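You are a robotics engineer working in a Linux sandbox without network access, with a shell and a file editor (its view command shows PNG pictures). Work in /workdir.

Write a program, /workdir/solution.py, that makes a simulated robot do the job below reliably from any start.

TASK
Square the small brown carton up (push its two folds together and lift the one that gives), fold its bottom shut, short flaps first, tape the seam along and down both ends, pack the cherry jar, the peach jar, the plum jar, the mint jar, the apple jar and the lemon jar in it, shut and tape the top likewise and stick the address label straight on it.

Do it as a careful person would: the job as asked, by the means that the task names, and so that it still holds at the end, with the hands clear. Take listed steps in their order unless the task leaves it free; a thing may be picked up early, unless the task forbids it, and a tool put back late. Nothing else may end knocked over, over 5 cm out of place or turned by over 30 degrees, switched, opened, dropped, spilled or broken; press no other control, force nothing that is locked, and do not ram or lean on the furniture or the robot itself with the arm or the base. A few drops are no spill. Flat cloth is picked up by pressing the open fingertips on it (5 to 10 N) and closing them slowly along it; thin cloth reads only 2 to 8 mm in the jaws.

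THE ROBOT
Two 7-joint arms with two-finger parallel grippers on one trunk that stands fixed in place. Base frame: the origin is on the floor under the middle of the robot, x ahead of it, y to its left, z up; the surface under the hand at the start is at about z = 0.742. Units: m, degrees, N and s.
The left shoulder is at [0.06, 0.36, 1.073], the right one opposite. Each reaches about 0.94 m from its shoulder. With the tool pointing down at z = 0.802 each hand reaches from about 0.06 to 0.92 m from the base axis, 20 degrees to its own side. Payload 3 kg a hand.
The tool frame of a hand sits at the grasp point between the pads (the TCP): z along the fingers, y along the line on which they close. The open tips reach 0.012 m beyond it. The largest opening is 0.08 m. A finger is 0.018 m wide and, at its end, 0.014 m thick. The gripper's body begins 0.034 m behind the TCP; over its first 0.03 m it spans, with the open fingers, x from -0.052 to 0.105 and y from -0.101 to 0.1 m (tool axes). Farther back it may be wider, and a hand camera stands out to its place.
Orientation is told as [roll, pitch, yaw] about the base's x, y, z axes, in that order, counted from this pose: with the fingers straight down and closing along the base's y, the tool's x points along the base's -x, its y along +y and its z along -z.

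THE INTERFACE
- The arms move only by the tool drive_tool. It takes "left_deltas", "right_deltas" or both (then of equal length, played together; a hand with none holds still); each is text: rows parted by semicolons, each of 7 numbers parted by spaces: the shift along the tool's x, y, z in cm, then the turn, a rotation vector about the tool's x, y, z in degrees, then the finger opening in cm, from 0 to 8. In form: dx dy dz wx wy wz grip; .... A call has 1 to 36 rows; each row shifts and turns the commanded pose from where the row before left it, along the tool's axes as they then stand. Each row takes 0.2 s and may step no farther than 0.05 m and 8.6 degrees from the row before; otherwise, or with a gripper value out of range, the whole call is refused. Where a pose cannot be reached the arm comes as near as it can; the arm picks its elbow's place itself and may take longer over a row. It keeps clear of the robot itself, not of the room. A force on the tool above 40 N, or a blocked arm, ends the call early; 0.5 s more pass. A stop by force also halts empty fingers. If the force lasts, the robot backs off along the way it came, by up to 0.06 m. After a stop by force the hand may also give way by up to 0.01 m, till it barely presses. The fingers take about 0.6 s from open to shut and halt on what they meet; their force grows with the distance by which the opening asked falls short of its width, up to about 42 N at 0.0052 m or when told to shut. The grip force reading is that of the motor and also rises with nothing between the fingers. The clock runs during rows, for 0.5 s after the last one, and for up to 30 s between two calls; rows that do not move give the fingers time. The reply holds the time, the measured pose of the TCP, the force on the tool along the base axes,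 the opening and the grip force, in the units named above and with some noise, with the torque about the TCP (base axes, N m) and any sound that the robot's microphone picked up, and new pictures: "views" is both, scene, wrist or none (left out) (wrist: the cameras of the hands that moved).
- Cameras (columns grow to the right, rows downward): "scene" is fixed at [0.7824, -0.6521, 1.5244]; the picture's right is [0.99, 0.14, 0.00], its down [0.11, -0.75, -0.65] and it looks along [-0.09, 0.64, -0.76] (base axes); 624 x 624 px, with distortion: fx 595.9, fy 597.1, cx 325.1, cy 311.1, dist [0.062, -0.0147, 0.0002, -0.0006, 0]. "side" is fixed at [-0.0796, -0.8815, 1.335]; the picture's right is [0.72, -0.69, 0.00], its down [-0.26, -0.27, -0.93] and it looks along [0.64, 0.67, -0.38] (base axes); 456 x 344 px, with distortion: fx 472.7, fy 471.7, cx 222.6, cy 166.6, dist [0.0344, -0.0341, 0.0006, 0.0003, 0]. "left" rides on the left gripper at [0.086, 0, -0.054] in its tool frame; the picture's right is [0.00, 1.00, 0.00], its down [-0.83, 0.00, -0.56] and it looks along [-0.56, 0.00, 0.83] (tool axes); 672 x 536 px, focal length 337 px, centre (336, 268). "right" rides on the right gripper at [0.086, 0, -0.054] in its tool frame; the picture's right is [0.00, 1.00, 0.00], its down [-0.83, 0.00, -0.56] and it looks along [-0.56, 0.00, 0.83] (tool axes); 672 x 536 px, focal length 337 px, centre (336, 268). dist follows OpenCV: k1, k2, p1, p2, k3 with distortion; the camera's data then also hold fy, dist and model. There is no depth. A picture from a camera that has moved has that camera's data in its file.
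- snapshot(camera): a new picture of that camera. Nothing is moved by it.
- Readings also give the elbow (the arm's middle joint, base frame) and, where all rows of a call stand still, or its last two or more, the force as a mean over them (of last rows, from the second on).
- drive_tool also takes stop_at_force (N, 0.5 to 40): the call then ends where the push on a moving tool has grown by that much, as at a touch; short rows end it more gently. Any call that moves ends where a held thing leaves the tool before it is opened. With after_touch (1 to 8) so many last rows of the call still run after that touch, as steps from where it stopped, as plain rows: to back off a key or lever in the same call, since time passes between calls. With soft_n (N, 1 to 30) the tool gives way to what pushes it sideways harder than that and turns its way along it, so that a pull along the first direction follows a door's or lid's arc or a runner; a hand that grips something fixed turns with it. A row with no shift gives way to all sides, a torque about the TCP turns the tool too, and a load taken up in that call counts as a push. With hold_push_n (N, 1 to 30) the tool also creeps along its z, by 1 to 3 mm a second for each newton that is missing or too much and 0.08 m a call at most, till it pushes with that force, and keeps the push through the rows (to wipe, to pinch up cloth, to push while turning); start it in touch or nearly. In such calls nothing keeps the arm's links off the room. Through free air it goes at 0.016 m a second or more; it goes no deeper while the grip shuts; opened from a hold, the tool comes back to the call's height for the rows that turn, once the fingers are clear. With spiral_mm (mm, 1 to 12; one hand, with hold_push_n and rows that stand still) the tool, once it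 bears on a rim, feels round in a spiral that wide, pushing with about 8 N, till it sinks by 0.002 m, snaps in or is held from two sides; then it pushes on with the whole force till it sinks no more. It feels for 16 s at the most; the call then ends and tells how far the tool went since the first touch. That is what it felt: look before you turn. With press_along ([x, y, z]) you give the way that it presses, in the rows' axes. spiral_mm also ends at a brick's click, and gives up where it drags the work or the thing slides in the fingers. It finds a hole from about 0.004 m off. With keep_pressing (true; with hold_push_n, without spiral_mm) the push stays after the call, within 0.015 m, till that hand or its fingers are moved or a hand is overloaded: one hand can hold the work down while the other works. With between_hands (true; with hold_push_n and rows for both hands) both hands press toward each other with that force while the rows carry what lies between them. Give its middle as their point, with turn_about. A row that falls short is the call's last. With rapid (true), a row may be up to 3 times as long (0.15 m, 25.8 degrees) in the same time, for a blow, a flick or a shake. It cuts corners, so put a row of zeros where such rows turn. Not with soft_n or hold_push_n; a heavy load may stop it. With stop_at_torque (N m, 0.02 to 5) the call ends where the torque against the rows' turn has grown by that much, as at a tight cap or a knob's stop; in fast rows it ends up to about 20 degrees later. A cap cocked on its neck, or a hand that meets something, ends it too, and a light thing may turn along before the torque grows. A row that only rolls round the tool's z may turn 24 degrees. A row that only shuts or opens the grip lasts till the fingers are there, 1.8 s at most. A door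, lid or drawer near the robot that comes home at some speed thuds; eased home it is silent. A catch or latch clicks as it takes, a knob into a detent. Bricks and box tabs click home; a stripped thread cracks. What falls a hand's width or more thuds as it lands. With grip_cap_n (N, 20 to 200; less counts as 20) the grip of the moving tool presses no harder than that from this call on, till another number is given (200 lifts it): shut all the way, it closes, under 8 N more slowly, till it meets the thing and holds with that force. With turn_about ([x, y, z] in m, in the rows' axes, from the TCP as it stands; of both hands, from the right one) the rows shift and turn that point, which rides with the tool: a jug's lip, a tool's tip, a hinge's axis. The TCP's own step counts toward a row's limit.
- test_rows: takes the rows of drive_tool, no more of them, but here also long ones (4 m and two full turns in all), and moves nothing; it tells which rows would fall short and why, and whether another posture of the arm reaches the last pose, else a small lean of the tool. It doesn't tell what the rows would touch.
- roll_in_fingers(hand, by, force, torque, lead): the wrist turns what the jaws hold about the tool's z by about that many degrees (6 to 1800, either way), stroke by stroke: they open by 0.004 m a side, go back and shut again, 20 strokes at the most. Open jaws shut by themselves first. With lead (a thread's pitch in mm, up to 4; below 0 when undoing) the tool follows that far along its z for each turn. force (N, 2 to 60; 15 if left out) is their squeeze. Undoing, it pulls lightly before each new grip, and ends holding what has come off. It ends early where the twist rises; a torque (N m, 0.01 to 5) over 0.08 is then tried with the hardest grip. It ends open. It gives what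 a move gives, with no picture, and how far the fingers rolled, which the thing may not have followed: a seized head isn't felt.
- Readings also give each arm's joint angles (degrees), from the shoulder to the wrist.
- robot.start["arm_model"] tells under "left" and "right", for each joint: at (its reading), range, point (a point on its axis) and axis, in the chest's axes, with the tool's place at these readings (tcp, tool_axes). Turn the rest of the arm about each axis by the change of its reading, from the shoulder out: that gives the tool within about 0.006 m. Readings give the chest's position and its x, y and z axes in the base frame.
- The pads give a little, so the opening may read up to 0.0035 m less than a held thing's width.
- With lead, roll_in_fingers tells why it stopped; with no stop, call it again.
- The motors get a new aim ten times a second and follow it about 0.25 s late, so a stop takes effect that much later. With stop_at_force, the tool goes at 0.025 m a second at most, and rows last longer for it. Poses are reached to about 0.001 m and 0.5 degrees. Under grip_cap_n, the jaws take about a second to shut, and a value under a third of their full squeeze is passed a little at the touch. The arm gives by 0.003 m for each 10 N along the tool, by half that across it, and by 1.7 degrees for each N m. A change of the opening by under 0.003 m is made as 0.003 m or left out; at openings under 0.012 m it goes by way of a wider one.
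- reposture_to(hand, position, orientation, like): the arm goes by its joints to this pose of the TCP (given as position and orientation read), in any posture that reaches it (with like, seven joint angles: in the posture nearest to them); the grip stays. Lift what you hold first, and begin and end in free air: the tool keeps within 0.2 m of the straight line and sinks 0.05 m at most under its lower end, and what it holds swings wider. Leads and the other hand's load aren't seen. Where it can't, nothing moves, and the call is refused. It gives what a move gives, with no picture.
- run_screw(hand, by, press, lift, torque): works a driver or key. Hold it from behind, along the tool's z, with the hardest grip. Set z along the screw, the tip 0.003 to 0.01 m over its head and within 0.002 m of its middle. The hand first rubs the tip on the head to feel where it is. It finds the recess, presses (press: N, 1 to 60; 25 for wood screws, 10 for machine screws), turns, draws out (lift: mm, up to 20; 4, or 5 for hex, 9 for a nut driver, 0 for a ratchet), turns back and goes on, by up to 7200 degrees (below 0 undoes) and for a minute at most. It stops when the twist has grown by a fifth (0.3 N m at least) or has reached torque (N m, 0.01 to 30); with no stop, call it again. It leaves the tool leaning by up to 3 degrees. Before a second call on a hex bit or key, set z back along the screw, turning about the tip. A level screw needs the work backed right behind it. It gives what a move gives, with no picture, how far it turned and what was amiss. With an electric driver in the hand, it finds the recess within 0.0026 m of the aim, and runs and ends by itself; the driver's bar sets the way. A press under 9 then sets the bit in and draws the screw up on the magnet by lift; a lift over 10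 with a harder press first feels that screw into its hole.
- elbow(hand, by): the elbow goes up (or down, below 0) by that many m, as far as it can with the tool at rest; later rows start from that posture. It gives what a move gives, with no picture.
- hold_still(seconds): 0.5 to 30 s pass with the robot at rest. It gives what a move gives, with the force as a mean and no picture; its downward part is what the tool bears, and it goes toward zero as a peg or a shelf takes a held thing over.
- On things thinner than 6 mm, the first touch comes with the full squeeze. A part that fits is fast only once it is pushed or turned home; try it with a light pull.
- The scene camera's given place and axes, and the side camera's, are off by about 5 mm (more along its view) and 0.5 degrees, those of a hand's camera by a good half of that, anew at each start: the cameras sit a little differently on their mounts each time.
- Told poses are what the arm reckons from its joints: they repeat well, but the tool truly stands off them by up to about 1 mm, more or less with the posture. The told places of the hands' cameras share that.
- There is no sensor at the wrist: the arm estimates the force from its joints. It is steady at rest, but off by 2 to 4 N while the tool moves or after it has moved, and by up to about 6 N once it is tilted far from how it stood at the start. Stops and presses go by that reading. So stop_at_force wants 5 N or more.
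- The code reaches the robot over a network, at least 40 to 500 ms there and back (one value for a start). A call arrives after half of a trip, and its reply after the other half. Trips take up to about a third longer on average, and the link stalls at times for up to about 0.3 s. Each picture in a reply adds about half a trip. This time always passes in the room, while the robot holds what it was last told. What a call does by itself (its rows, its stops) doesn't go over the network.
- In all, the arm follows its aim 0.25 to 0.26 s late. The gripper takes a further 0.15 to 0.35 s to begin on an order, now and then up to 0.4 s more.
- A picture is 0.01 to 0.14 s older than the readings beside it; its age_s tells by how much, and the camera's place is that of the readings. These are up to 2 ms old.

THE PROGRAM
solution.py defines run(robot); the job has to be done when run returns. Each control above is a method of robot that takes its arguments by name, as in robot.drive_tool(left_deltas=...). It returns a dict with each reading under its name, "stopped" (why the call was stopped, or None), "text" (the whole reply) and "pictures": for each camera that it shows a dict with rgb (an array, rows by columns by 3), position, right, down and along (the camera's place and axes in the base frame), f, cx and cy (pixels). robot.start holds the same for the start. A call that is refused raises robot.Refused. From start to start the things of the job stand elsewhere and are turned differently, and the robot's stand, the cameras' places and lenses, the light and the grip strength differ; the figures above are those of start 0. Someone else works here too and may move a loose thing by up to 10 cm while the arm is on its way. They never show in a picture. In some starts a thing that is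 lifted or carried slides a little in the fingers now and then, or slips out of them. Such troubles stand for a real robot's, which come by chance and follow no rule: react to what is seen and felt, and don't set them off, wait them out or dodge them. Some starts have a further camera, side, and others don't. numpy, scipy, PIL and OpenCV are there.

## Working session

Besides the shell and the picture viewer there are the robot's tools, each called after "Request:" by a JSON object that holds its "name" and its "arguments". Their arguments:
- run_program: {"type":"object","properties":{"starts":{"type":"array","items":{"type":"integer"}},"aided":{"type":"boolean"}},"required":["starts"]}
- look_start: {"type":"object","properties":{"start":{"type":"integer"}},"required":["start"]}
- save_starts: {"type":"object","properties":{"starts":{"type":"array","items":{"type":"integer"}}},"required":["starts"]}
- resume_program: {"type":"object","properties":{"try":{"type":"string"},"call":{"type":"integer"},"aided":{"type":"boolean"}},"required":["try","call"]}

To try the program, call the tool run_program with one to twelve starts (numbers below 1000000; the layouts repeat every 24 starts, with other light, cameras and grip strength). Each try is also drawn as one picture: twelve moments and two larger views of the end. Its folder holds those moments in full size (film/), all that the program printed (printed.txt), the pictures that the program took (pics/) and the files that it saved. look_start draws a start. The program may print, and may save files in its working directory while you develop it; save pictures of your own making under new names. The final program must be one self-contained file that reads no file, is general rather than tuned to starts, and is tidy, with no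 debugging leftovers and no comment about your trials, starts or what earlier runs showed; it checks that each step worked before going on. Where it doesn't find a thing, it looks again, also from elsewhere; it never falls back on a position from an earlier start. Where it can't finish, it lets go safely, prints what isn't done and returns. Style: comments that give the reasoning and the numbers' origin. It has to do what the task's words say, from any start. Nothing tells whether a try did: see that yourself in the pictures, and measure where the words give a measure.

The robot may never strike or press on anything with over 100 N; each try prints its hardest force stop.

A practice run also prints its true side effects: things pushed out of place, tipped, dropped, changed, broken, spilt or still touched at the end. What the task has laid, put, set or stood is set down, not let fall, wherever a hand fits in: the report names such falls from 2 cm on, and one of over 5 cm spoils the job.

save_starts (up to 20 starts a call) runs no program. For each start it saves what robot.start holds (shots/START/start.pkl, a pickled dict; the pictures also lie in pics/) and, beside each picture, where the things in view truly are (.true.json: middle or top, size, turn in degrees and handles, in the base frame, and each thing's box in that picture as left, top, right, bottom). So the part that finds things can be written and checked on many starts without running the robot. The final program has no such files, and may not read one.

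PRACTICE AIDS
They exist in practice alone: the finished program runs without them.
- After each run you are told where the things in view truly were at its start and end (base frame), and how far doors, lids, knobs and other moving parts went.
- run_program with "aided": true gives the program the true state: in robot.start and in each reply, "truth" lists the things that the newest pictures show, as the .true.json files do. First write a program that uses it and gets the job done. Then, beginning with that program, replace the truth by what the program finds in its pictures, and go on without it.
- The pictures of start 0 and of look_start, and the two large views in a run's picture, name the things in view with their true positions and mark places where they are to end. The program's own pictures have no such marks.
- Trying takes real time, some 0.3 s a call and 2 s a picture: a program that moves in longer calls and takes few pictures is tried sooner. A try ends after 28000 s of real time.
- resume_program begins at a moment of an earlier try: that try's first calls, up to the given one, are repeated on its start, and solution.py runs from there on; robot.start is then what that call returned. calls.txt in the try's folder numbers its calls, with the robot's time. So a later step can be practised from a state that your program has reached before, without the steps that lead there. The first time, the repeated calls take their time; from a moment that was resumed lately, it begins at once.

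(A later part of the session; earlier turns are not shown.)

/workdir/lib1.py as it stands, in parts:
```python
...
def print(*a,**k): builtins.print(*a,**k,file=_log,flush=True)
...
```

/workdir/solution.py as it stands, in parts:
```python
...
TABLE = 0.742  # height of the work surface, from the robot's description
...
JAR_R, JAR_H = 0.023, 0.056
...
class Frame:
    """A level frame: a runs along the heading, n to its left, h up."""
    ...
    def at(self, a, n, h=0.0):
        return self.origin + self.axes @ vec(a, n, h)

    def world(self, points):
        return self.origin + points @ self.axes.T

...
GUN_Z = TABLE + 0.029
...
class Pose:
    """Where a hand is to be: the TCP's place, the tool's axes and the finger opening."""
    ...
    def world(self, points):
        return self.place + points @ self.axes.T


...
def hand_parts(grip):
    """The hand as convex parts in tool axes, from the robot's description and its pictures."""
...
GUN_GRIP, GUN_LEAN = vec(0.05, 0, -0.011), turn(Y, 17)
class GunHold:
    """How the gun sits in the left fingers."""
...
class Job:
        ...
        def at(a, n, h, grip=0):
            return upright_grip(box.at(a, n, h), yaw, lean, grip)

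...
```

```bash
cd /workdir; sed -n '/look_at_lying/,$p' runs/078_start97/log.txt | sed -E "s/0\.([0-9]{3})/.\1/g; s/ q[-0-9,]+//g; s/^([0-9]+) [a-z_]*:?/\1 /" | cut -c1-230 | head -60; grep -E "room |cherr" runs/078_start97/log.txt | cut -c1-500
```

```text
108 980  |l .520,.410,1.070 lag 0.1,-0.0,0.3 F 0,0,1 g64.2/0 |r .627,-.287,.932 lag -0.1,-0.2,0.2 F 0,2,-2 g64.2/0 
109 984 RP |l .624,.242,.982 lag 0.2,-0.3,0.0 F 1,1,1 g64.2/0 
110 984 RP |r .699,-.068,.982 lag -0.1,0.2,0.2 F -0,1,-0 g64.2/0 
111 985  |l .624,.242,.982 lag 0.2,-0.2,-0.2 F 1,0,-1 g80.0/0 |r .699,-.069,.982 lag 0.0,-0.0,0.2 F -0,1,-0 g80.0/0 
  JARS plu -0.7,1.5
  LOC find_lying:970 lying_outline .6583 .0965 13.5 [3.1] share 0.72
      TRUTH box .6590 .0965 .7480 psi -76.8 age 0 ctn [.642, .169, .744] y-77.0 t0 lewa 2 lebo 0 leto 0 ribo -0 riwa 2 bawa 178 rito -0
115 1179  |l .611,.295,.772 lag 0.6,-0.3,0.3 F 0,-1,-0 g0.0/23 |r .696,-.058,.789 lag 0.4,0.2,0.7 F 0,2,1 g80.0/0 
116 1180  |l .611,.296,.757 lag 0.2,-0.1,0.5 F 0,0,2 g0.0/23 |r .696,-.059,.773 lag 0.3,-0.2,-0.2 F -1,3,0 g80.0/0 
117 1181  |l .616,.280,.757 lag -0.6,10.3,-0.0 F -5,20,1 g0.0/23 |r .694,-.044,.773 lag 4.5,-11.4,-0.1 F 5,-18,-1 g80.2/0 
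118 1186  |l .615,.280,.757 lag 0.2,2.7,-0.6 F -2,5,1 g0.0/22 |r .687,-.019,.852 lag 1.5,-2.4,0.9 F -0,-4,1 g80.0/0 
119 1191  |l .614,.282,.757 lag 9.6,-37.3,0.1 F -1,2,1 g0.2/1 |r .680,.009,.884 lag 24.1,-97.4,-28.1 F -1,-1,-0 g80.0/0 STOP stopped in row 11 (left hand): the force on the tool passed its limit at 40 N (the readings are from afte
120 1164  |l .610,.300,.763 lag -0.0,-0.7,0.2 F 0,-1,0 g0.0/0 |r .685,-.010,.889 lag -0.1,0.8,0.0 F -1,1,-2 g80.0/0 
121 980  |l .610,.300,.930 lag 0.2,-1.5,0.0 F 1,0,-2 g0.0/0 |r .685,-.010,.930 lag 0.0,1.0,0.2 F -1,2,-1 g80.0/0 
122 984 RP |r .698,-.069,.982 lag -0.1,0.0,0.0 F 0,1,-2 g80.0/0 
123 984 RP |l .624,.242,.983 lag 0.4,-0.4,0.7 F -0,1,-0 g0.0/0 
124 985  |l .624,.242,.982 lag 0.3,-0.3,0.4 F -0,2,0 g80.0/0 |r .698,-.069,.982 lag 0.2,-0.1,0.2 F 0,1,-1 g80.0/0 
  JARS plu -1.0,0.9
  LOC find_lying:970 lying_outline .6675 .0970 15.4 [22.7] share 0.33
      TRUTH box .6575 .1105 .7610 psi -77.1 age 0 ctn [.641, .182, .744] y-77.0 t0 lewa 12 lebo -0 leto 0 riwa 12 bawa 168 bato 0 babo 0
128 980  |l .623,.242,.982 lag 0.2,-0.3,0.4 F -0,2,0 g80.0/0 |r .698,-.069,.982 lag 0.2,-0.2,0.2 F 0,1,-1 g80.0/0 
129 984 RP |l .575,.230,.983 lag 0.3,-0.5,1.0 F 1,0,1 g80.0/0 
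130 984 RP |r .649,-.081,.982 lag -0.3,-0.1,-0.4 F -1,2,0 g80.0/0 
131 985  |l .575,.231,.982 lag 0.3,0.1,0.1 F 1,0,1 g80.0/0 |r .649,-.080,.982 lag -0.3,0.0,0.0 F -1,2,0 g80.0/0 
  JARS min -0.3,-0.2 plu -1.2,0.2
  LOC find_lying:970 lying_outline .6546 .1125 12.5 [28.7] share 0.41
      TRUTH box .6575 .1105 .7610 psi -77.1 age 0 ctn [.641, .182, .744] y-77.0 t0 lewa 12 lebo -0 frbo 0 ribo -0 riwa 12 bawa 168 babo 0
    TRUTH box .6575 .1105 .7610 psi -77.1 age 0 ctn [.641, .182, .744] y-77.0 t0 lewa 12 lebo -0 frbo 0 ribo -0 riwa 12 bawa 168 babo 0
    cherr .587,.473,.770 peach .587,.543,.770 plum  .796,.363,.770 mint  .663,-.206,.770 apple .588,-.227,.770 lemon .627,-.287,.770 addre .760,-.245,.817 y-90.0 t0 red t .712,.483,.771 y8.0 t0
== STEP 2 stand it bottom up (call 135, t 180)
136 905  |r .649,-.080,.982 lag -0.3,0.0,0.0 F -1,2,0 g80.0/0 
137 907 RP |r .520,-.351,1.070 lag 0.0,-0.6,0.0 F 2,2,-0 g80.0/0 
138 1212 RP |l .513,.087,.979 lag 0.3,-0.4,0.1 F 0,-0,-0 g80.0/0 
139 1213  |l .513,.087,.839 lag -0.1,0.0,-0.3 F -2,-0,1 g80.0/0 
140 1214  |l .562,.098,.839 lag 0.2,0.2,0.2 F -3,-1,1 g80.0/0 
141 1256  |l .562,.098,.839 lag 0.1,-0.0,0.2 F -3,-2,1 g0.2/0 
== TROUBLE the fingers missed the flap ['stand_bottom_up:1215', 'pinch_flap:1258']
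    TRUTH box .6575 .1105 .7610 psi -77.1 age 0 ctn [.641, .182, .744] y-77.0 t0 lewa 12 lebo -0 frbo 0 ribo -0 riwa 12 bawa 168 babo 0
    cherr .587,.473,.770 peach .587,.543,.770 plum  .796,.363,.770 mint  .663,-.206,.770 apple .588,-.227,.770 lemon .627,-.287,.770 addre .760,-.245,.817 y-90.0 t0 red t .712,.483,.771 y8.0 t0
143 1694  |l .562,.098,.839 lag 0.0,0.0,0.0 F -3,-1,1 g12.2/0 
144 1695  |l .561,.098,1.049 lag -1.2,0.3,-0.6 F -1,1,2 g12.2/0 
145 1694  |r .520,-.350,1.071 lag 0.0,0.0,0.1 F 0,2,-0 g80.0/0 
146 1695  |r .520,-.350,1.071 lag 0.0,0.0,0.0 F 0,2,0 g80.0/0 
    cherr 0.625,0.364,0.770 peach 0.719,0.382,0.770 plum  0.796,0.363,0.770 mint  0.663,-0.206,0.770 apple 0.766,-0.108,0.770 lemon 0.900,-0.147,0.770 addre 0.760,-0.245,0.817 y-90.0 t0 red t 0.712,0.483,0.771 y8.0 t0
    room 0.542 -0.326556806601353 0.6874431933986479 work [ 0.61  0.03 20.  ] mounts [ 0.0034 -0.0008 -0.0001 -0.062   0.2641 -0.1666] [ 0.0002  0.0019 -0.0046 -0.1944  0.0554  0.0841] jars che [0.6246 0.3637] pea [0.7193 0.3823] plu [0.7957 0.3628] min [ 0.6624 -0.2062] app [ 0.7647 -0.1079] lem [ 0.8991 -0.1467]
    cherr 0.587,0.473,0.770 peach 0.587,0.543,0.770 plum  0.796,0.363,0.770 mint  0.663,-0.206,0.770 apple 0.588,-0.227,0.770 lemon 0.627,-0.287,0.770 addre 0.760,-0.245,0.817 y-90.0 t0 red t 0.712,0.483,0.771 y8.0 t0
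    cherr 0.587,0.473,0.770 peach 0.587,0.543,0.770 plum  0.796,0.363,0.770 mint  0.663,-0.206,0.770 apple 0.588,-0.227,0.770 lemon 0.627,-0.287,0.770 addre 0.760,-0.245,0.817 y-90.0 t0 red t 0.712,0.483,0.771 y8.0 t0
```

```bash
cd /workdir; grep -h "STOP" runs/0[5-7]*/log.txt | sed -E 's/.*STOP //; s/row [0-9]+/row N/' | sort | uniq -c | sort -rn | cut -c1-420; grep -h "short by" runs/07*/log.txt | grep -v TROUBLE| tail -1 | cut -c100-600; echo; grep "STOP" runs/0[5-7]*/log.txt | grep -v let_go | sed -E 's/log.txt:[0-9]+ //; s/ \|.*STOP stopped in/ /; s/runs.//' | cut -c1-75; echo; grep -c "open_by_folds\|follow" runs/0[5-7]*/log.txt | grep -v ":0" | wc -l
```

```text
      7 stopped in row N (left hand): the force on the tool passed its limit at 40 N (the readings are from after the stop); the commanded pose is now the measured one
      5 stopped in row N (right hand): the force on the tool passed its limit at 40 N (the readings are from after the stop); the commanded pose is now the measured one
      5 stopped in row N (left hand): the held thing left the tool; the commanded pose is now the measured one
      4 stopped in row N (right hand): the held thing left the tool; the commanded pose is now the measured one
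      1 stopped in row N (right hand): the force on the tool passed its limit at 53 N (the readings are from after the stop); the commanded pose is now the measured one
      1 stopped in row N (right hand): the force on the tool passed its limit at 52 N (the readings are from after the stop); the commanded pose is now the measured one
      1 stopped in row N (right hand): the force on the tool passed its limit at 51 N (the readings are from after the stop); the commanded pose is now the measured one
      1 stopped in row N (right hand): the force on the tool passed its limit at 50 N (the readings are from after the stop); the commanded pose is now the measured one
      1 stopped in row N (right hand): the force on the tool changed by as much as was asked; the commanded pose now lies on the row's line, as far along as the tool got
      1 stopped in row N (left hand): the force on the tool passed its limit at 48 N (the readings are from after the stop); the commanded pose is now the measured one
      1 stopped in row N (left hand): the force on the tool passed its limit at 46 N (the readings are from after the stop); the commanded pose is now the measured one
      1 stopped in row N (left hand): the force on the tool passed its limit at 45 N (the readings are from after the stop); the commanded pose is now the measured one
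      1 stopped in row N (left hand): the force on the tool changed by as much as was asked; the commanded pose now lies on the row's line, as far along as the tool got
209 K7 ROL 0.9,-0.3,77.5 T0.35 left hand out of reach, approached as far as the arm can: row 4 (row 4: joint 1, 7 at its end (1 is at the shoulder); short by 0.011 m and 1.0 degrees) 

052_start1/open_by_folds:1026   row 5 (left hand): the force on the tool pa
052_start7/take_jar:971   row 2 (right hand): the held thing left the tool;
053_start0/stand_bottom_up:1091   row 7 (right hand): the force on the tool
054_start2/fold_shut:1140   row 13 (right hand): the force on the tool pass
054_start5/fold_shut:1140   row 12 (right hand): the force on the tool pass
055_start2/fold_shut:1143   row 12 (right hand): the force on the tool pass
058_start12/stick_label:1405   row 12 (right hand): the force on the tool p
058_start13/fold_shut:1159   row 3 (left hand): the force on the tool passe
058_start17/swing_to:963   row 4 (left hand): the held thing left the tool;
058_start18/fold_shut:1153   row 10 (right hand): the force on the tool pas
058_start20/fold_shut:1159   row 3 (left hand): the force on the tool passe
058_start21/open_by_folds:1053   row 6 (right hand): the force on the tool 
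058_start22/fold_shut:1159   row 3 (left hand): the force on the tool passe
061_start13/splay:1185   row 11 (left hand): the force on the tool passed i
061_start14/fold_long_flap:1235   row 21 (left hand): the force on the tool
061_start16/fold_long_flap:1235   row 21 (left hand): the force on the tool
061_start17/lay_strip:1303   row 10 (right hand): the force on the tool pas
061_start18/splay:1185   row 12 (left hand): the force on the tool passed i
078_start101/fetch_gun:1367   row 4 (left hand): the held thing left the to
078_start106/fetch_gun:1366   row 5 (left hand): the held thing left the to
078_start107/grip_gun:1345   row 5 (left hand): the force on the tool passe
078_start96/pack_jar:1573   row 3 (left hand): the held thing left the tool
078_start97/set_aside:1141   row 2 (left hand): the held thing left the too
078_start97/set_aside:1141   row 3 (right hand): the held thing left the to
078_start97/open_by_folds:1191   row 11 (left hand): the force on the tool 
078_start98/pack_jar:1573   row 4 (right hand): the held thing left the too
078_start98/pack_jar:1573   row 4 (right hand): the held thing left the too

39
```

```bash
cd /workdir; cat src/b_see.py | sed -n 1,400p | awk '/^def locate/,/^def name_jars/' | head -150
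```

```text
def locate(views, shape, feature, z, near, reach, swing, extra=(), extra_spread=()):
    """A thing within reach and swing of the pose near: its Frame, its shape's values, the fit's share."""
    headings = near[2] + np.arange(-swing, swing + 0.1, 3)
    starts = (search_outline(views, shape(*extra), feature, z, near[:2], reach, headings), near)
    values, share = max((fit_outline(views, shape, feature, z, [*start, *extra], [0.01, 0.01, 4, *extra_spread])
                         for start in starts), key=lambda fit: fit[1])
    return Frame(*values[:3], z), values[3:], share
```

```bash
cd /workdir; cat src/b_see.py
```

```text
# ---------------------------------------------------------------- seeing

class View:
    """A hand camera's picture. Pixels that show the robot's hands are NaN."""

    def __init__(self, hand, picture, hiding, mount):
        self.hand, self.focal = hand, picture["f"]
        self.centre = vec(picture["cx"], picture["cy"])
        self.told_place = np.array(picture["position"], float)
        self.told_axes = np.column_stack([picture["right"], picture["down"], picture["along"]])
        self.remount(mount)
        self.rgb = picture["rgb"].astype(np.float32)
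        hidden = np.zeros(self.rgb.shape[:2], np.uint8)
        for corners in hiding:
            corners = corners[(corners - self.place) @ self.axes[:, 2] > 0.02]
            if len(corners) > 2:
                cv2.fillConvexPoly(hidden, cv2.convexHull(self.pixels(corners).astype(np.int32)), 1)
        self.rgb[hidden > 0] = np.nan

    def remount(self, mount):
        """mount: how the camera truly sits against its told place, a shift and a turn in its own axes."""
        self.place = self.told_place + self.told_axes @ mount[:3]
        self.axes = self.told_axes @ Rotation.from_rotvec(mount[3:], degrees=True).as_matrix()

    def pixels(self, points):
        rays = (points - self.place) @ self.axes
        return self.centre + self.focal * rays[..., :2] / np.maximum(rays[..., 2:], 1e-3)

    def cast(self, pixel, z):
        ray = self.axes @ np.append((pixel - self.centre) / self.focal, 1.0)
        return self.place + ray * (z - self.place[2]) / ray[2]

    def colours(self, points):
        """The colours seen at a two-dimensional array of points."""
        uv = np.clip(self.pixels(points), -9, 9999).astype(np.float32)
        return cv2.remap(self.rgb, uv, None, cv2.INTER_LINEAR, borderValue=(np.nan,) * 3)


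def level_grid(middle, reach, z, step):
    xs, ys = (np.arange(c - r, c + r, step) for c, r in zip(middle, np.broadcast_to(reach, 2)))
    return np.stack([*np.meshgrid(xs, ys, indexing="ij"), np.full((len(xs), len(ys)), z)], -1)


def circle(radius, count):
    angles = np.arange(count) * 360 / count
    return radius * np.column_stack([cos(angles), sin(angles), 0 * angles])


# Each of these rises where the named thing begins, whatever the exposure and the colour cast.

def cardness(rgb):
    """Card is brighter and yellower than wood, and yellower than glare."""
    return (2 * rgb[..., 1] - 0.7 * rgb[..., 0] - rgb[..., 2]) / 60


def redness(rgb):
    return 4 * (rgb[..., 0] + rgb[..., 2] - 2 * rgb[..., 1]) / (rgb.sum(-1) + 60)


def greyness(rgb):
    """Grey paper against reddish wood."""
    return (2 * rgb[..., 1] - 1.4 * rgb[..., 0]) / 60


def whiteness(rgb):
    return rgb.min(-1) / 100


CORNERS = ((1, -1), (1, 1), (-1, 1), (-1, -1))  # of a rectangle, anticlockwise


def edge(start, end, count=20):
    """Points along a straight edge with their outward direction, for an outline run anticlockwise."""
    start, end = np.array(start, float), np.array(end, float)
    shares = (np.arange(count) + 1) / (count + 1)
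    outward = np.cross(end - start, Z)
    return np.array([(start + (end - start) * s, outward / norm(outward)) for s in shares])


def search_outline(views, outline, feature, z, middle, reach, headings, step=0.003):
    """The pose (x, y, heading) near the middle at which the outline best follows the pictures' edges."""
    half = int(norm(outline[:, 0, :2]).max() / step) + 2
    grid = level_grid(middle, np.add(reach, half * step), z, step)
    layers, scores = np.round(outline[:, 0, 2] / 0.015), [0] * len(headings)
    for layer in set(layers):  # the pictures are laid on each height that the outline has
        part = outline[layers == layer]
        slopes = np.zeros((2, *grid.shape[:2]), np.float32)
        for view in views:
            level = cv2.GaussianBlur(feature(view.colours(grid + part[:, 0, 2].mean() * Z)), (0, 0), 1.2)
            slope = np.nan_to_num(np.gradient(level))
            # Saturated, so that a long faint edge counts for more than a short glaring one.
            slopes += slope / (np.hypot(*slope) + 0.05)
        for (index, heading), axis in product(enumerate(headings), range(2)):
            points, outward = (part @ turn(Z, heading).T).transpose(1, 0, 2)
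            kernel = np.zeros((2 * half + 1,) * 2, np.float32)
            np.add.at(kernel, tuple(np.round(points[:, :2] / step).astype(int).T + half), -outward[:, axis])
            scores[index] += cv2.filter2D(slopes[axis], -1, kernel)[half:-half, half:-half]
    index, i, j = np.unravel_index(np.argmax(scores), np.shape(scores))
    return vec(*grid[i + half, j + half, :2], headings[index])


def fit_outline(views, shape, feature, z, guess, spread):
    """Moves an outline onto the nearest edges in the pictures.

    guess holds x, y, heading and then the arguments of shape; spread is how far each may be off.
    Returns the fitted values and the share of the visible outline that lies on an edge.
    """
    def placed(values):
        frame, outline = Frame(*values[:3], z), shape(*values[3:])
        return frame.world(outline[:, 0]), outline[:, 1] @ frame.axes.T

    guess, spread = np.array(guess, float), np.array(spread, float)
    values, share = guess, 0.0
    for reach in (0.012, 0.006, 0.004):
        points, outward = placed(values)
        offsets = np.arange(-reach - 0.002, reach + 0.00201, 0.0005)
        sideways = np.cross(Z, outward)
        found, visible = [], 0
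        for view in views:
            lines = points[:, None] + outward[:, None] * offsets[:, None]
            level = sum(feature(view.colours(lines + sideways[:, None] * s)) for s in (-0.002, 0, 0.002)) / 3
            level = cv2.blur(np.nan_to_num(level, nan=1e4), (3, 1))
            fall = level[:, :-6] - level[:, 6:]  # over 3 mm, which spans a blurred edge
            seen = level.max(1) < 100
            peak = (fall * (1 - 0.4 * (offsets[3:-3] / reach) ** 2)).argmax(1)
            usable = seen & (fall.max(1) > 0.08)
            pixel = view.pixels(points + outward * offsets[3:-3][peak, None])
            tangent = view.pixels(points + sideways * 0.001) - view.pixels(points)
            across = tangent[:, ::-1] * (1, -1) / norm(tangent)[:, None]
            # Scaled so that the misses come out in metres at the thing.
            across *= ((points - view.place) @ view.axes[:, 2] / view.focal)[:, None]
            found.append((view, usable, pixel, across))
            visible += seen.sum()

        def misses(trial):
            moved = placed(trial)[0]
            return np.concatenate([((v.pixels(moved) - p) * a).sum(1)[u] for v, u, p, a in found])

        def cost(trial):
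            return np.append(misses(trial) / (reach / 6), (trial - guess) / spread)

        values = least_squares(cost, values, loss="cauchy", x_scale=spread, max_nfev=15).x
        # An outline that is mostly hidden cannot reach a good share.
        share = (abs(misses(values)) < 0.002).sum() / max(visible, 0.45 * len(points))
    return values, share


def ring_depth(view, middles, radius=LID_RING):
    """How much darker than the white on both sides the ring is, in blue, at 24 places round each middle."""
    blue = [view.colours(middles[:, None] + circle(radius + d, 24))[..., 2] for d in (-0.003, 0, 0.0026)]
    return (blue[0] + blue[2]) / 2 - blue[1], np.minimum(blue[0], blue[2]) - blue[1]


def find_lids(view, middle, reach, z):
    """Upright jars in one picture: a list of (pixel of the lid's middle, its ring's tint)."""
    step = 0.0015
    grid = level_grid(middle, reach, z, step)
    blue = view.colours(grid)[..., 2]

    def shifted(offset):
        shift = np.float32([[1, 0, -offset[1] / step], [0, 1, -offset[0] / step]])
        return cv2.warpAffine(blue, shift, blue.shape[::-1], borderValue=np.nan)

    # A lid is a white disc with a dark ring, brighter than what lies round it.
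    score = 0
    for way in circle(1.0, 16):
        inner, ring, outer, beyond = (shifted(way * r) for r in (0.011, LID_RING, 0.0172, 0.025))
        score = score + np.tanh(((inner + outer) / 2 - ring) / 8) + 0.6 * np.tanh((inner - beyond) / 25)
    score = np.nan_to_num(score / 16)
    lids = []
    while score.max() > 0.8 and len(lids) < 12:
        i, j = np.unravel_index(score.argmax(), score.shape)
        score[max(i - 20, 0):i + 21, max(j - 20, 0):j + 21] = 0
        near = level_grid(grid[i, j, :2], 0.0024, z, 0.0002).reshape(-1, 3)
        depth, clear = ring_depth(view, near)
        k = np.nan_to_num(np.sqrt(np.maximum(depth, 0)).mean(1)).argmax()
        white, ring = (view.colours(near[k] + circle(r, 24)[None])[0] for r in (0.0105, LID_RING))
        white = np.percentile(white, 70, 0)
        ringed = (clear[k] > -2).mean() > 0.55 and (depth[k] > 2).mean() > 0.8
        if ringed and white.min() > max(70, 0.68 * white.max()) and depth[k].mean() > 5:
            lids.append((view.pixels(near[k]), 1 - np.median(ring, 0) / white))
    return lids


# Direction of the light that each lid's ring takes away (red, green, blue), in the task's order.
JAR_TINTS = {"cherry": (0.36, 0.67, 0.65), "peach": (0.14, 0.40, 0.91), "plum": (0.53, 0.63, 0.57),
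             "mint": (0.60, 0.33, 0.72), "apple": (0.42, 0.59, 0.69), "lemon": (0.09, 0.17, 0.98)}


def gather_lids(views, middle, reach, z=TABLE + JAR_H):
    """Groups the lids of several pictures by place: one list of (view, pixel, tint) for each jar."""
    groups = []
    for view in views:
        for pixel, tint in find_lids(view, middle, reach, z):
            place = view.cast(pixel, TABLE + JAR_H)
            same = [group for group in groups if norm(lid_place(group) - place) < 0.02]
            if same:
                same[0].append((view, pixel, tint))
            else:
                groups.append([(view, pixel, tint)])
    return groups


def lid_place(group):
    places = np.array([view.cast(pixel, TABLE + JAR_H) for view, pixel, _ in group])
    ranges = norm(places - [view.place for view, _, _ in group])
    return np.average(places, 0, ranges ** -4)  # near, steep views are much the better ones


def name_jars(groups, names, places=None):
    """Gives each name the group whose ring has the best fitting tint, and which is near its old place."""
    if not groups or not names:
        return {}
    tints = np.array([sum(tint for _, _, tint in group) for group in groups])
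    cost = norm((tints / norm(tints)[:, None])[None] - np.array([JAR_TINTS[name] for name in names])[:, None])
    cost += [0.5 / len(group) for group in groups]  # a lid that one picture alone shows may be none
    if places:
        cost += [[norm(lid_place(group) - places[name]) > 0.13 for group in groups] for name in names]
    return {names[row]: groups[column] for row, column in zip(*linear_sum_assignment(cost))}


def fit_mounts(groups):
    """How each hand camera truly sits: a lid must come out at the same place from every side."""
    spread = np.repeat([0.002, 0.25], 3)  # the told mounts are off by about 3 mm and 0.3 degrees in all

    def cost(values):
        mounts = dict(zip(HANDS, values.reshape(2, 6) * spread))
        misses = []
        for group in groups:
            for view, _, _ in group:
                view.remount(mounts[view.hand])
            place = lid_place(group)
            misses += [(view.pixels(place) - pixel) / 0.5 for view, pixel, _ in group]
        return np.concatenate([values, *misses])

    values = least_squares(cost, np.zeros(12), loss="soft_l1", f_scale=2.0).x
    return dict(zip(HANDS, values.reshape(2, 6) * spread))


# The flat carton's frame has its origin midway between the folds, with the bottom flaps toward -a.
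FOLD = 0.18                            # from there to each fold
FLAT_DEPTH = WALL_H / 2 + FLAP + 0.0005  # and to the long flaps' edges


def lying_outline(angle=2.0):
    """The upper layer of the lying carton, opened by this angle: a level long wall and a sloping short one."""
    a, n = FLAT_DEPTH, FOLD - CARD
    short = a - np.interp(angle, [2, 10], [0, 0.0035])  # when flat, the longer flap shows from underneath
    low, high = 0.004, 0.0045 + 2 * HALF_W * sin(angle)
    right = -n + 2 * HALF_W * (1 - cos(angle))
    ridge = right + 2 * HALF_L - 0.008
    return np.vstack([edge((a, n, low), (-a, n, low), 30), edge((-a, right, high), (a, right, high), 30),
                      edge((-a, ridge, high), (-a, right, high)), edge((a, right, high), (a, ridge, high)),
                      edge((-short, n, low), (-short, ridge, high), 14), edge((short, ridge, high), (short, n, low), 14)])


def top_outline(left=90.0, right=90.0, skew=0.0):
    """The long flaps of a standing carton, about their creases. 90 is shut, 0 upright, -90 spread out."""
    edges = []
    for side, angle in ((1, left), (-1, right)):
        crease = vec(side * HALF_W * sin(skew), side * HALF_W * cos(skew), 0)
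        rim = crease + FLAP * vec(0, -side * sin(angle), cos(angle))
        inner, outer = (rim, crease + side * Y * CARD / 2) if angle > 0 else (crease, rim)
        end = side * X * (HALF_L - CARD / 2)
        corners = [inner + end, outer + end, outer - end, inner - end]
        edges += [edge(corners[i], corners[i + 1], count=count) for i, count in enumerate((12, 24, 12))]
    return np.vstack(edges)


def rim_outline(lean=0.0, skew=0.0):
    """The edges of the four open flaps. The short ones stand upright, the long ones lean outward."""
    corners = [vec(a * HALF_L + n * HALF_W * sin(skew), n * HALF_W * cos(skew), FLAP) for a, n in CORNERS]
    shifts = [FLAP * vec(0, n * sin(lean), cos(lean) - 1) * abs(n) for n in (-1, 0, 1, 0)]
    return np.vstack([edge(corners[i - 1] + shift, corners[i] + shift) for i, shift in enumerate(shifts)])


# The tape gun lies on its side. Its frame has a along the handle and its origin at the handle's mid height.
GUN_Z = TABLE + 0.029
GUN_HUB, GUN_ROLLER, ROLLER_R = vec(0.129, 0.028, 0.026), vec(0.235, -0.032, 0), 0.0115


def gun_outline(half_width=0.012):
    """The red parts. The handle is tall, so it looks wider from the side."""
    ways, w = circle(1.0, 30), half_width
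    return np.vstack([edge((-0.055, -w, 0), (0.045, -w, 0), count=16), edge((0.045, w, 0), (-0.055, w, 0), count=16),
                      edge((-0.058, w, 0.006), (-0.058, -w, 0.006), count=10),
                      np.stack([GUN_HUB + 0.036 * ways, ways], 1)])


def hub_rim(picture):
    """How far the held gun's red hub reaches along a fan of rays in the picture. It is 4 cm from the camera."""
    angles, lengths = np.arange(0, 100, 10), np.arange(0, 440, 2)
    rays = (130, 80) + lengths[:, None] * np.column_stack([cos(angles), sin(angles)])[:, None]
    rgb = cv2.blur(cv2.remap(picture["rgb"], rays.astype(np.float32), None, cv2.INTER_LINEAR), (3, 1)) + 1.0
    yellow = (rgb[..., 1] - rgb[..., 2]) / rgb[..., 0]
    return lengths[(yellow[:, 5:] - yellow[:, :-5]).argmax(1)]  # the tape begins there


def tape_contrast(views, box, places):
    """How much more amber than the card beside it the carton's middle line is at places (a, h)."""
    ns = vec(-0.046, -0.04, 0.04, 0.046, -0.012, -0.004, 0.004, 0.012)
    points = box.world(np.array([[(a, n, h) for n in ns] for a, h in places]))
    rgb = np.array([view.colours(points) for view in views])
    amber = (rgb[..., 0] - rgb[..., 2]) / (rgb[..., 0] + rgb[..., 2] + 20)
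    return np.nanmax(np.nanmean(amber[..., 4:], 2) - np.nanmean(amber[..., :4], 2), 0)  # one view is free of glare


def label_outline():
    corners = [(a * LABEL_L / 2, n * LABEL_W / 2, 0) for a, n in CORNERS]
    return np.vstack([edge(corners[i - 1], corners[i], count=15) for i in range(4)])


# The leaflet leans back on a stand. Its frame has its origin at the middle of its foot.
LEAFLET_HALF, LEAFLET_SLOPE = 0.21, 0.63


def leaflet_outline():
    w, top = LEAFLET_HALF, vec(LEAFLET_SLOPE, 0, 1) * 0.025
    return np.vstack([edge((0, w, 0), (0, -w, 0), 60), edge((0, -w, 0), top - w * Y, 12), edge(top + w * Y, (0, w, 0), 12)])


def table_edges(views, middle):
    """x of the table's front edge and y of its right and left ends, found outward from the y middle."""
    step = 0.002
    grid = level_grid((0.65, middle), (0.2, 0.75), TABLE, step)
    rgb = np.array([view.colours(grid) for view in views])
    wood = np.nanmax((rgb[..., 0] - rgb[..., 2]) / (rgb[..., 0] + rgb[..., 2] + 20), 0)  # one view is free of glare
    # The wall and the next table are not brown; things on the table hide only part of a line across it.
    brown = np.nanpercentile(wood[len(wood) // 3:], 60, 0)
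    plain = np.flatnonzero(cv2.blur(np.nan_to_num(brown), (1, 9))[:, 0] < 0.6 * np.nanmedian(brown))
    ys = grid[0, :, 1]
    right = max(ys[plain][ys[plain] < middle - 0.3], default=ys[0])
    left = min(ys[plain][ys[plain] > middle + 0.3], default=ys[-1])
    # The floor is wooden too, but darker.
    light = np.log(rgb.sum(-1) + 30)[:, :, (ys > right) & (ys < left)]
    rise = np.nan_to_num(np.nanmedian(light[:, 4:] - light[:, :-4], (0, 2)))
    return grid[rise.argmax() + 2, 0, 0], right, left


def locate(views, shape, feature, z, near, reach, swing, extra=(), extra_spread=()):
    """A thing within reach and swing of the pose near: its Frame, its shape's values, the fit's share."""
    headings = near[2] + np.arange(-swing, swing + 0.1, 3)
    starts = (search_outline(views, shape(*extra), feature, z, near[:2], reach, headings), near)
    values, share = max((fit_outline(views, shape, feature, z, [*start, *extra], [0.01, 0.01, 4, *extra_spread])
                         for start in starts), key=lambda fit: fit[1])
    return Frame(*values[:3], z), values[3:], share
```

```bash
cd /workdir; for d in runs/07[4-8]_*; do grep -E "put_gun_back:1380|roll:1389" $d/log.txt | grep -B1 "put_gun_back" | grep -v "^--" | sed -E 's/^[0-9]+ (.)[a-z_]*:[0-9]+ +\|l ([-0-9.,]+) .* q([-0-9,]+).*/\1 \2 \3/' | tr '\n' ' '; echo " $d" ; done | grep "p 0" | cut -c1-220; grep -n "def \|^class" fake.py kin.py | head -40
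```

```text
r 0.868,0.081,1.039 -158,-74,131,38,127,91,-47 p 0.808,0.110,1.084 -165,-75,125,27,127,111,-61  runs/078_start100
r 0.609,0.088,1.175 -4,-5,20,125,94,52,-116 p 0.808,0.336,0.931 -6,37,10,92,-13,36,-164  runs/078_start101
r 0.609,0.117,1.177 -69,-25,72,127,104,76,-106 p 0.781,0.479,0.931 -162,-38,148,96,35,38,-209 p 0.780,0.480,0.930 -161,-39,147,96,36,37,-209  runs/078_start103
r 0.608,0.094,1.180 -5,-3,18,123,89,60,-97 p 0.745,0.397,0.930 -10,27,7,108,-15,30,-153 r 0.597,0.115,1.106 -5,-1,16,130,94,60,-107 p 0.753,0.400,0.930 -9,28,7,106,-14,30,-156  runs/078_start104
r 0.599,0.114,1.177 -20,-7,30,127,91,61,-108 p 0.713,0.412,0.930 -23,23,18,116,-13,26,-175 r 0.593,0.118,1.101 -17,-2,29,132,96,58,-120 p 0.715,0.412,0.930 -21,23,17,115,-11,26,-177  runs/078_start105
r 0.862,0.095,1.036 -0,57,14,57,75,66,-56 p 0.673,0.442,0.929 -58,27,50,122,-37,29,-159  runs/078_start106
p 0.718,0.472,0.930 -21,24,12,113,-10,26,-173 p 0.717,0.470,0.930 -22,24,12,113,-10,27,-174 p 0.717,0.468,0.930 -22,24,13,114,-10,27,-175  runs/078_start107
p 0.719,0.323,0.931 2,23,1,115,-8,27,-160 p 0.718,0.322,0.930 1,23,3,115,-9,26,-161 r 0.608,0.091,1.178 0,-4,14,124,91,55,-104 p 0.715,0.322,0.930 -2,22,6,116,-12,26,-160 r 0.598,0.116,1.103 -0,-1,12,130,95,58,-113 p 0.7
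r 0.595,0.110,1.174 -43,-12,52,128,95,64,-114 p 0.763,0.416,0.931 -37,36,36,102,-31,35,-165 r 0.604,0.114,1.100 -21,-1,34,130,98,55,-124 p 0.763,0.413,0.929 -23,31,20,104,-16,31,-174  runs/078_start98
r 0.590,0.103,1.180 -53,-15,60,127,97,70,-96 p 0.785,0.414,0.931 -40,42,42,96,-37,39,-168 r 0.594,0.115,1.107 -36,-2,48,130,95,60,-107 p 0.794,0.412,0.931 -31,39,32,95,-27,37,-174  runs/078_start99
fake.py:7:def unpack(o):
fake.py:11:def stack():
fake.py:17:class F2(sim.Fake):
fake.py:19:    def measure(s,m):
fake.py:28:    def say(s,m,tag):
fake.py:33:def go(i,verbose=False,steps=range(1,12)):
fake.py:40:    def fl(views,angle,spread): job.angle=angle; return True
fake.py:43:    def opening(h):
fake.py:48:    def note2(*a,**k): note(*a,**k); A.sounds='rip snap'
fake.py:50:    def press(hand,d,lag,point=None):
fake.py:57:    def tj2(h,n,*a):
kin.py:5:def rpy(r,p,y): return Rot.from_euler('xyz',[r,p,y],degrees=True).as_matrix()@R0
kin.py:6:def rot(ax,deg):
kin.py:10:class Arm:
kin.py:11:    def __init__(s,h,start=S):
kin.py:15:    def fk(s,q,full=False):
kin.py:22:    def ik(s,p,R,q0,it=60,pull=None,margin=3):
kin.py:38:    def all(s,p,R,n=40,seed=0):
kin.py:45:    def report(s,p,R,n=60,k=8):
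kin.py:50:def frame(z,x):
kin.py:52:def follow(A,q,poses,n=20,pr=True):grep: runs/074_start14/log.txt: No such file or directory
grep: runs/074_start15/log.txt: No such file or directory
grep: runs/074_start20/log.txt: No such file or directory
```

```bash
cd /workdir; ./mk final; python3 - <<'E'
from solution import *
G=Frame(0,0,0,GUN_Z)
pose=Pose(G.at(*GUN_GRIP),GunHold().axes,5)
for i,p in enumerate(hand_parts(5)):
    w=pose.world(p); lo=w[w[:,2]<TABLE+JAR_H+0.005]
    print(i, 'minz %.3f'%(w[:,2].min()-TABLE), (lo.min(0)[:2].round(3),lo.max(0)[:2].round(3)) if len(lo) else None)
E
grep -E "^    cherr" runs/078_start107/log.txt | tail -1; cat fake.py; cat fk
```

```text
0 minz 0.004 (array([ 0.031, -0.051]), array([ 0.062, -0.025]))
1 minz 0.004 (array([0.031, 0.025]), array([0.062, 0.051]))
2 minz 0.041 (array([ 0.006, -0.05 ]), array([0.07, 0.05]))
3 minz 0.044 (array([ 0.014, -0.101]), array([0.061, 0.101]))
4 minz 0.041 (array([-0.017, -0.016]), array([0.012, 0.016]))
5 minz 0.088 None
6 minz 0.094 None
7 minz 0.100 None
    cherr 0.589,0.511,0.770 peach 0.589,0.581,0.770 plum  0.661,0.551,0.770 mint  0.589,-0.260,0.770 apple 0.779,-0.121,0.770 lemon 0.638,-0.210,0.770 addre 0.760,-0.245,0.817 y-90.0 t0 red t 0.668,0.461,0.771 y8.0 t0
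"""offline kinematic run of the whole job on a surveyed layout. fake.py [-v] layouts..."""
import sys,os,glob,pickle,numpy as np
import sim
G={'__name__':'sol'}
exec(compile(''.join(open(f).read() for f in sorted(glob.glob('/workdir/src/*.py'))),'sol','exec'),G)
globals().update({k:v for k,v in G.items() if k[0]!='_'})
def unpack(o):
    if isinstance(o,tuple) and o and isinstance(o[0],str): return {"F":Frame,"P":Pose}[o[0]](*o[1:])
    if isinstance(o,dict): return {k:unpack(v) for k,v in o.items()}
    return o
def stack():
    f=sys._getframe(); out=[]
    while f:
        if isinstance(f.f_locals.get('self'),Job) and f.f_code.co_name[0]!='<': out.append(f)
        f=f.f_back
    return out
class F2(sim.Fake):
    Refused=KeyError
    def measure(s,m):
        st=stack(); names=[f.f_code.co_name for f in st]; s.extra=sim.GUN if s.job.gun_home else None
        super().measure(m); room=s.job.room
        but=[f.f_locals['name'] for f in st if 'name' in f.f_locals]
        for h in s.A:
            L,p,R,_=sim.links(s.A[h],s.q[h]); H=np.vstack(hand_parts(s.g[h]*100)[2 if 'tape' in names or 'take_label' in names else 0:])@R.T+p
            low=L[L[:,2]-L[:,3]<1.0]
            cc,room.carton=room.carton,None; e=min([room.clearance(H,but)]+[room.clearance(l[None,:3],but)-l[3] for l in low]); room.carton=cc
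            m[h[0]+'env']=min(m.get(h[0]+'env',9),e)
    def say(s,m,tag):
        f=stack()[0]; lim=dict(arms=.008,wall=.01,lim=.005,q4=.035,q6=.002,z=.008,env=.003)
        bad=['%s %d'%(k,v*1000) for k,v in m.items() if (k in lim and v<lim[k]) or (k not in lim and k[0] in tag[:2] and v<lim[k[1:]])]
        if bad or 'FAIL' in tag or s.verbose:
            print('  %s:%d'%(f.f_code.co_name,f.f_lineno),tag,*(bad if not s.verbose else ['%s %d'%(k,v*1000) for k,v in m.items() if k in('arms','wall','lenv','renv')]+['!']*bool(bad)+bad),*[h[0]+str(np.round(s.q[h]).astype(int).tolist()).replace(' ','') for h in s.A if h[0] in tag[:2]])
def go(i,verbose=False,steps=range(1,12)):
    ck=unpack(pickle.load(open(f'/workdir/v/lay{i}.pkl','rb')))
    r=F2(wall=ck['room']['wall'],q={'left':[5,8,0,112,0,50,-85],'right':[15,8,0,112,0,50,-75]}); r.verbose=verbose
    job=r.job=Job(r); job.__dict__.update(ck['job']); job.room.__dict__.update(ck['room']); job.choose_work_place()
    A=job.arms
    A.look=lambda *h,**k:list(h); A.picture=lambda h:h; job.holds_jar=lambda h:True
    job.room.notice_jars=lambda *a,**k:list(job.room.jars)
    def fl(views,angle,spread): job.angle=angle; return True
    job.find_lying=fl; job.find_box=lambda v,f,*a,**k:list(f)
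    G['locate']=lambda views,shape,feat,z,near,r,s,extra=(),*a,**k:(Frame(*near,z),list(extra),1.0); G['gather_lids']=lambda *a:[0]*6; G['lid_place']=lambda g:job.box.origin; G['hub_rim']=lambda *v:np.zeros(3); G['tape_contrast']=lambda *v:np.ones(3)
    def opening(h):
        n=stack()[0].f_code.co_name if stack() else ''
        return {'pinch_flap':0.0034,'grip_gun':0.022}.get(n,r.g[h])
    A.opening=opening
    note=A.note
    def note2(*a,**k): note(*a,**k); A.sounds='rip snap'
    A.note=note2; A.lag=lambda *a:np.zeros(3)
    def press(hand,d,lag,point=None):
        t=0.012 if d@job.box.along>0.5 else 0.006
        A.shift(hand,d*(t+lag)); return t,t+lag
    A.press=press
    pass
    print('LAYOUT',i,'work',job.work.pose.round(3),'flat',job.flat.pose.round(3),'wall %.3f'%job.room.wall,'gun',job.room.gun.pose.round(3),'label',job.room.label.pose.round(3))
    tj=job.take_jar
    def tj2(h,n,*a):
        o=tj(h,n,*a)
        if abs(o[0])>5: print('   grip',n,o,'yaw %.0f'%yaw_of(h,A.aim[h]),'free %.4f'%job.room.room_for((A.aim[h]-0.02*Z).opened(6.4),[n]))
        return o
    job.take_jar=tj2
    j0=dict(job.room.jars)
    for k,(name,step) in enumerate(job.steps()):
        if k==0 or k>max(steps): continue
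        r.verbose=verbose and k in steps
        try: step()
        except Trouble as e: print('  TROUBLE',name,e); break
        if k==1: print('   parked',*['%s %.2f,%.2f>%.2f,%.2f'%(n[:2],*j0[n][:2],*p[:2]) for n,p in job.room.jars.items() if norm(p-j0[n])>0.001])
    return job
if __name__=='__main__':
    a=sys.argv[1:]; v='-v' in a; st=range(1,12)
    for x in a:
        if x.startswith('s'): st=eval('['+x[1:]+']')
    for i in a:
        if i.isdigit(): go(int(i),v,st)
#!/bin/bash
# fk ARGS: fake.py on all layouts in two processes -> /tmp/f.txt
python3 fake.py "$@" 0 1 2 3 4 5 6 7 8 9 10 11 > /tmp/f1.txt 2>&1 & python3 fake.py "$@" 12 13 14 15 16 17 18 19 20 21 22 23 > /tmp/f2.txt 2>&1; wait; cat /tmp/f1.txt /tmp/f2.txt > /tmp/f.txt
```

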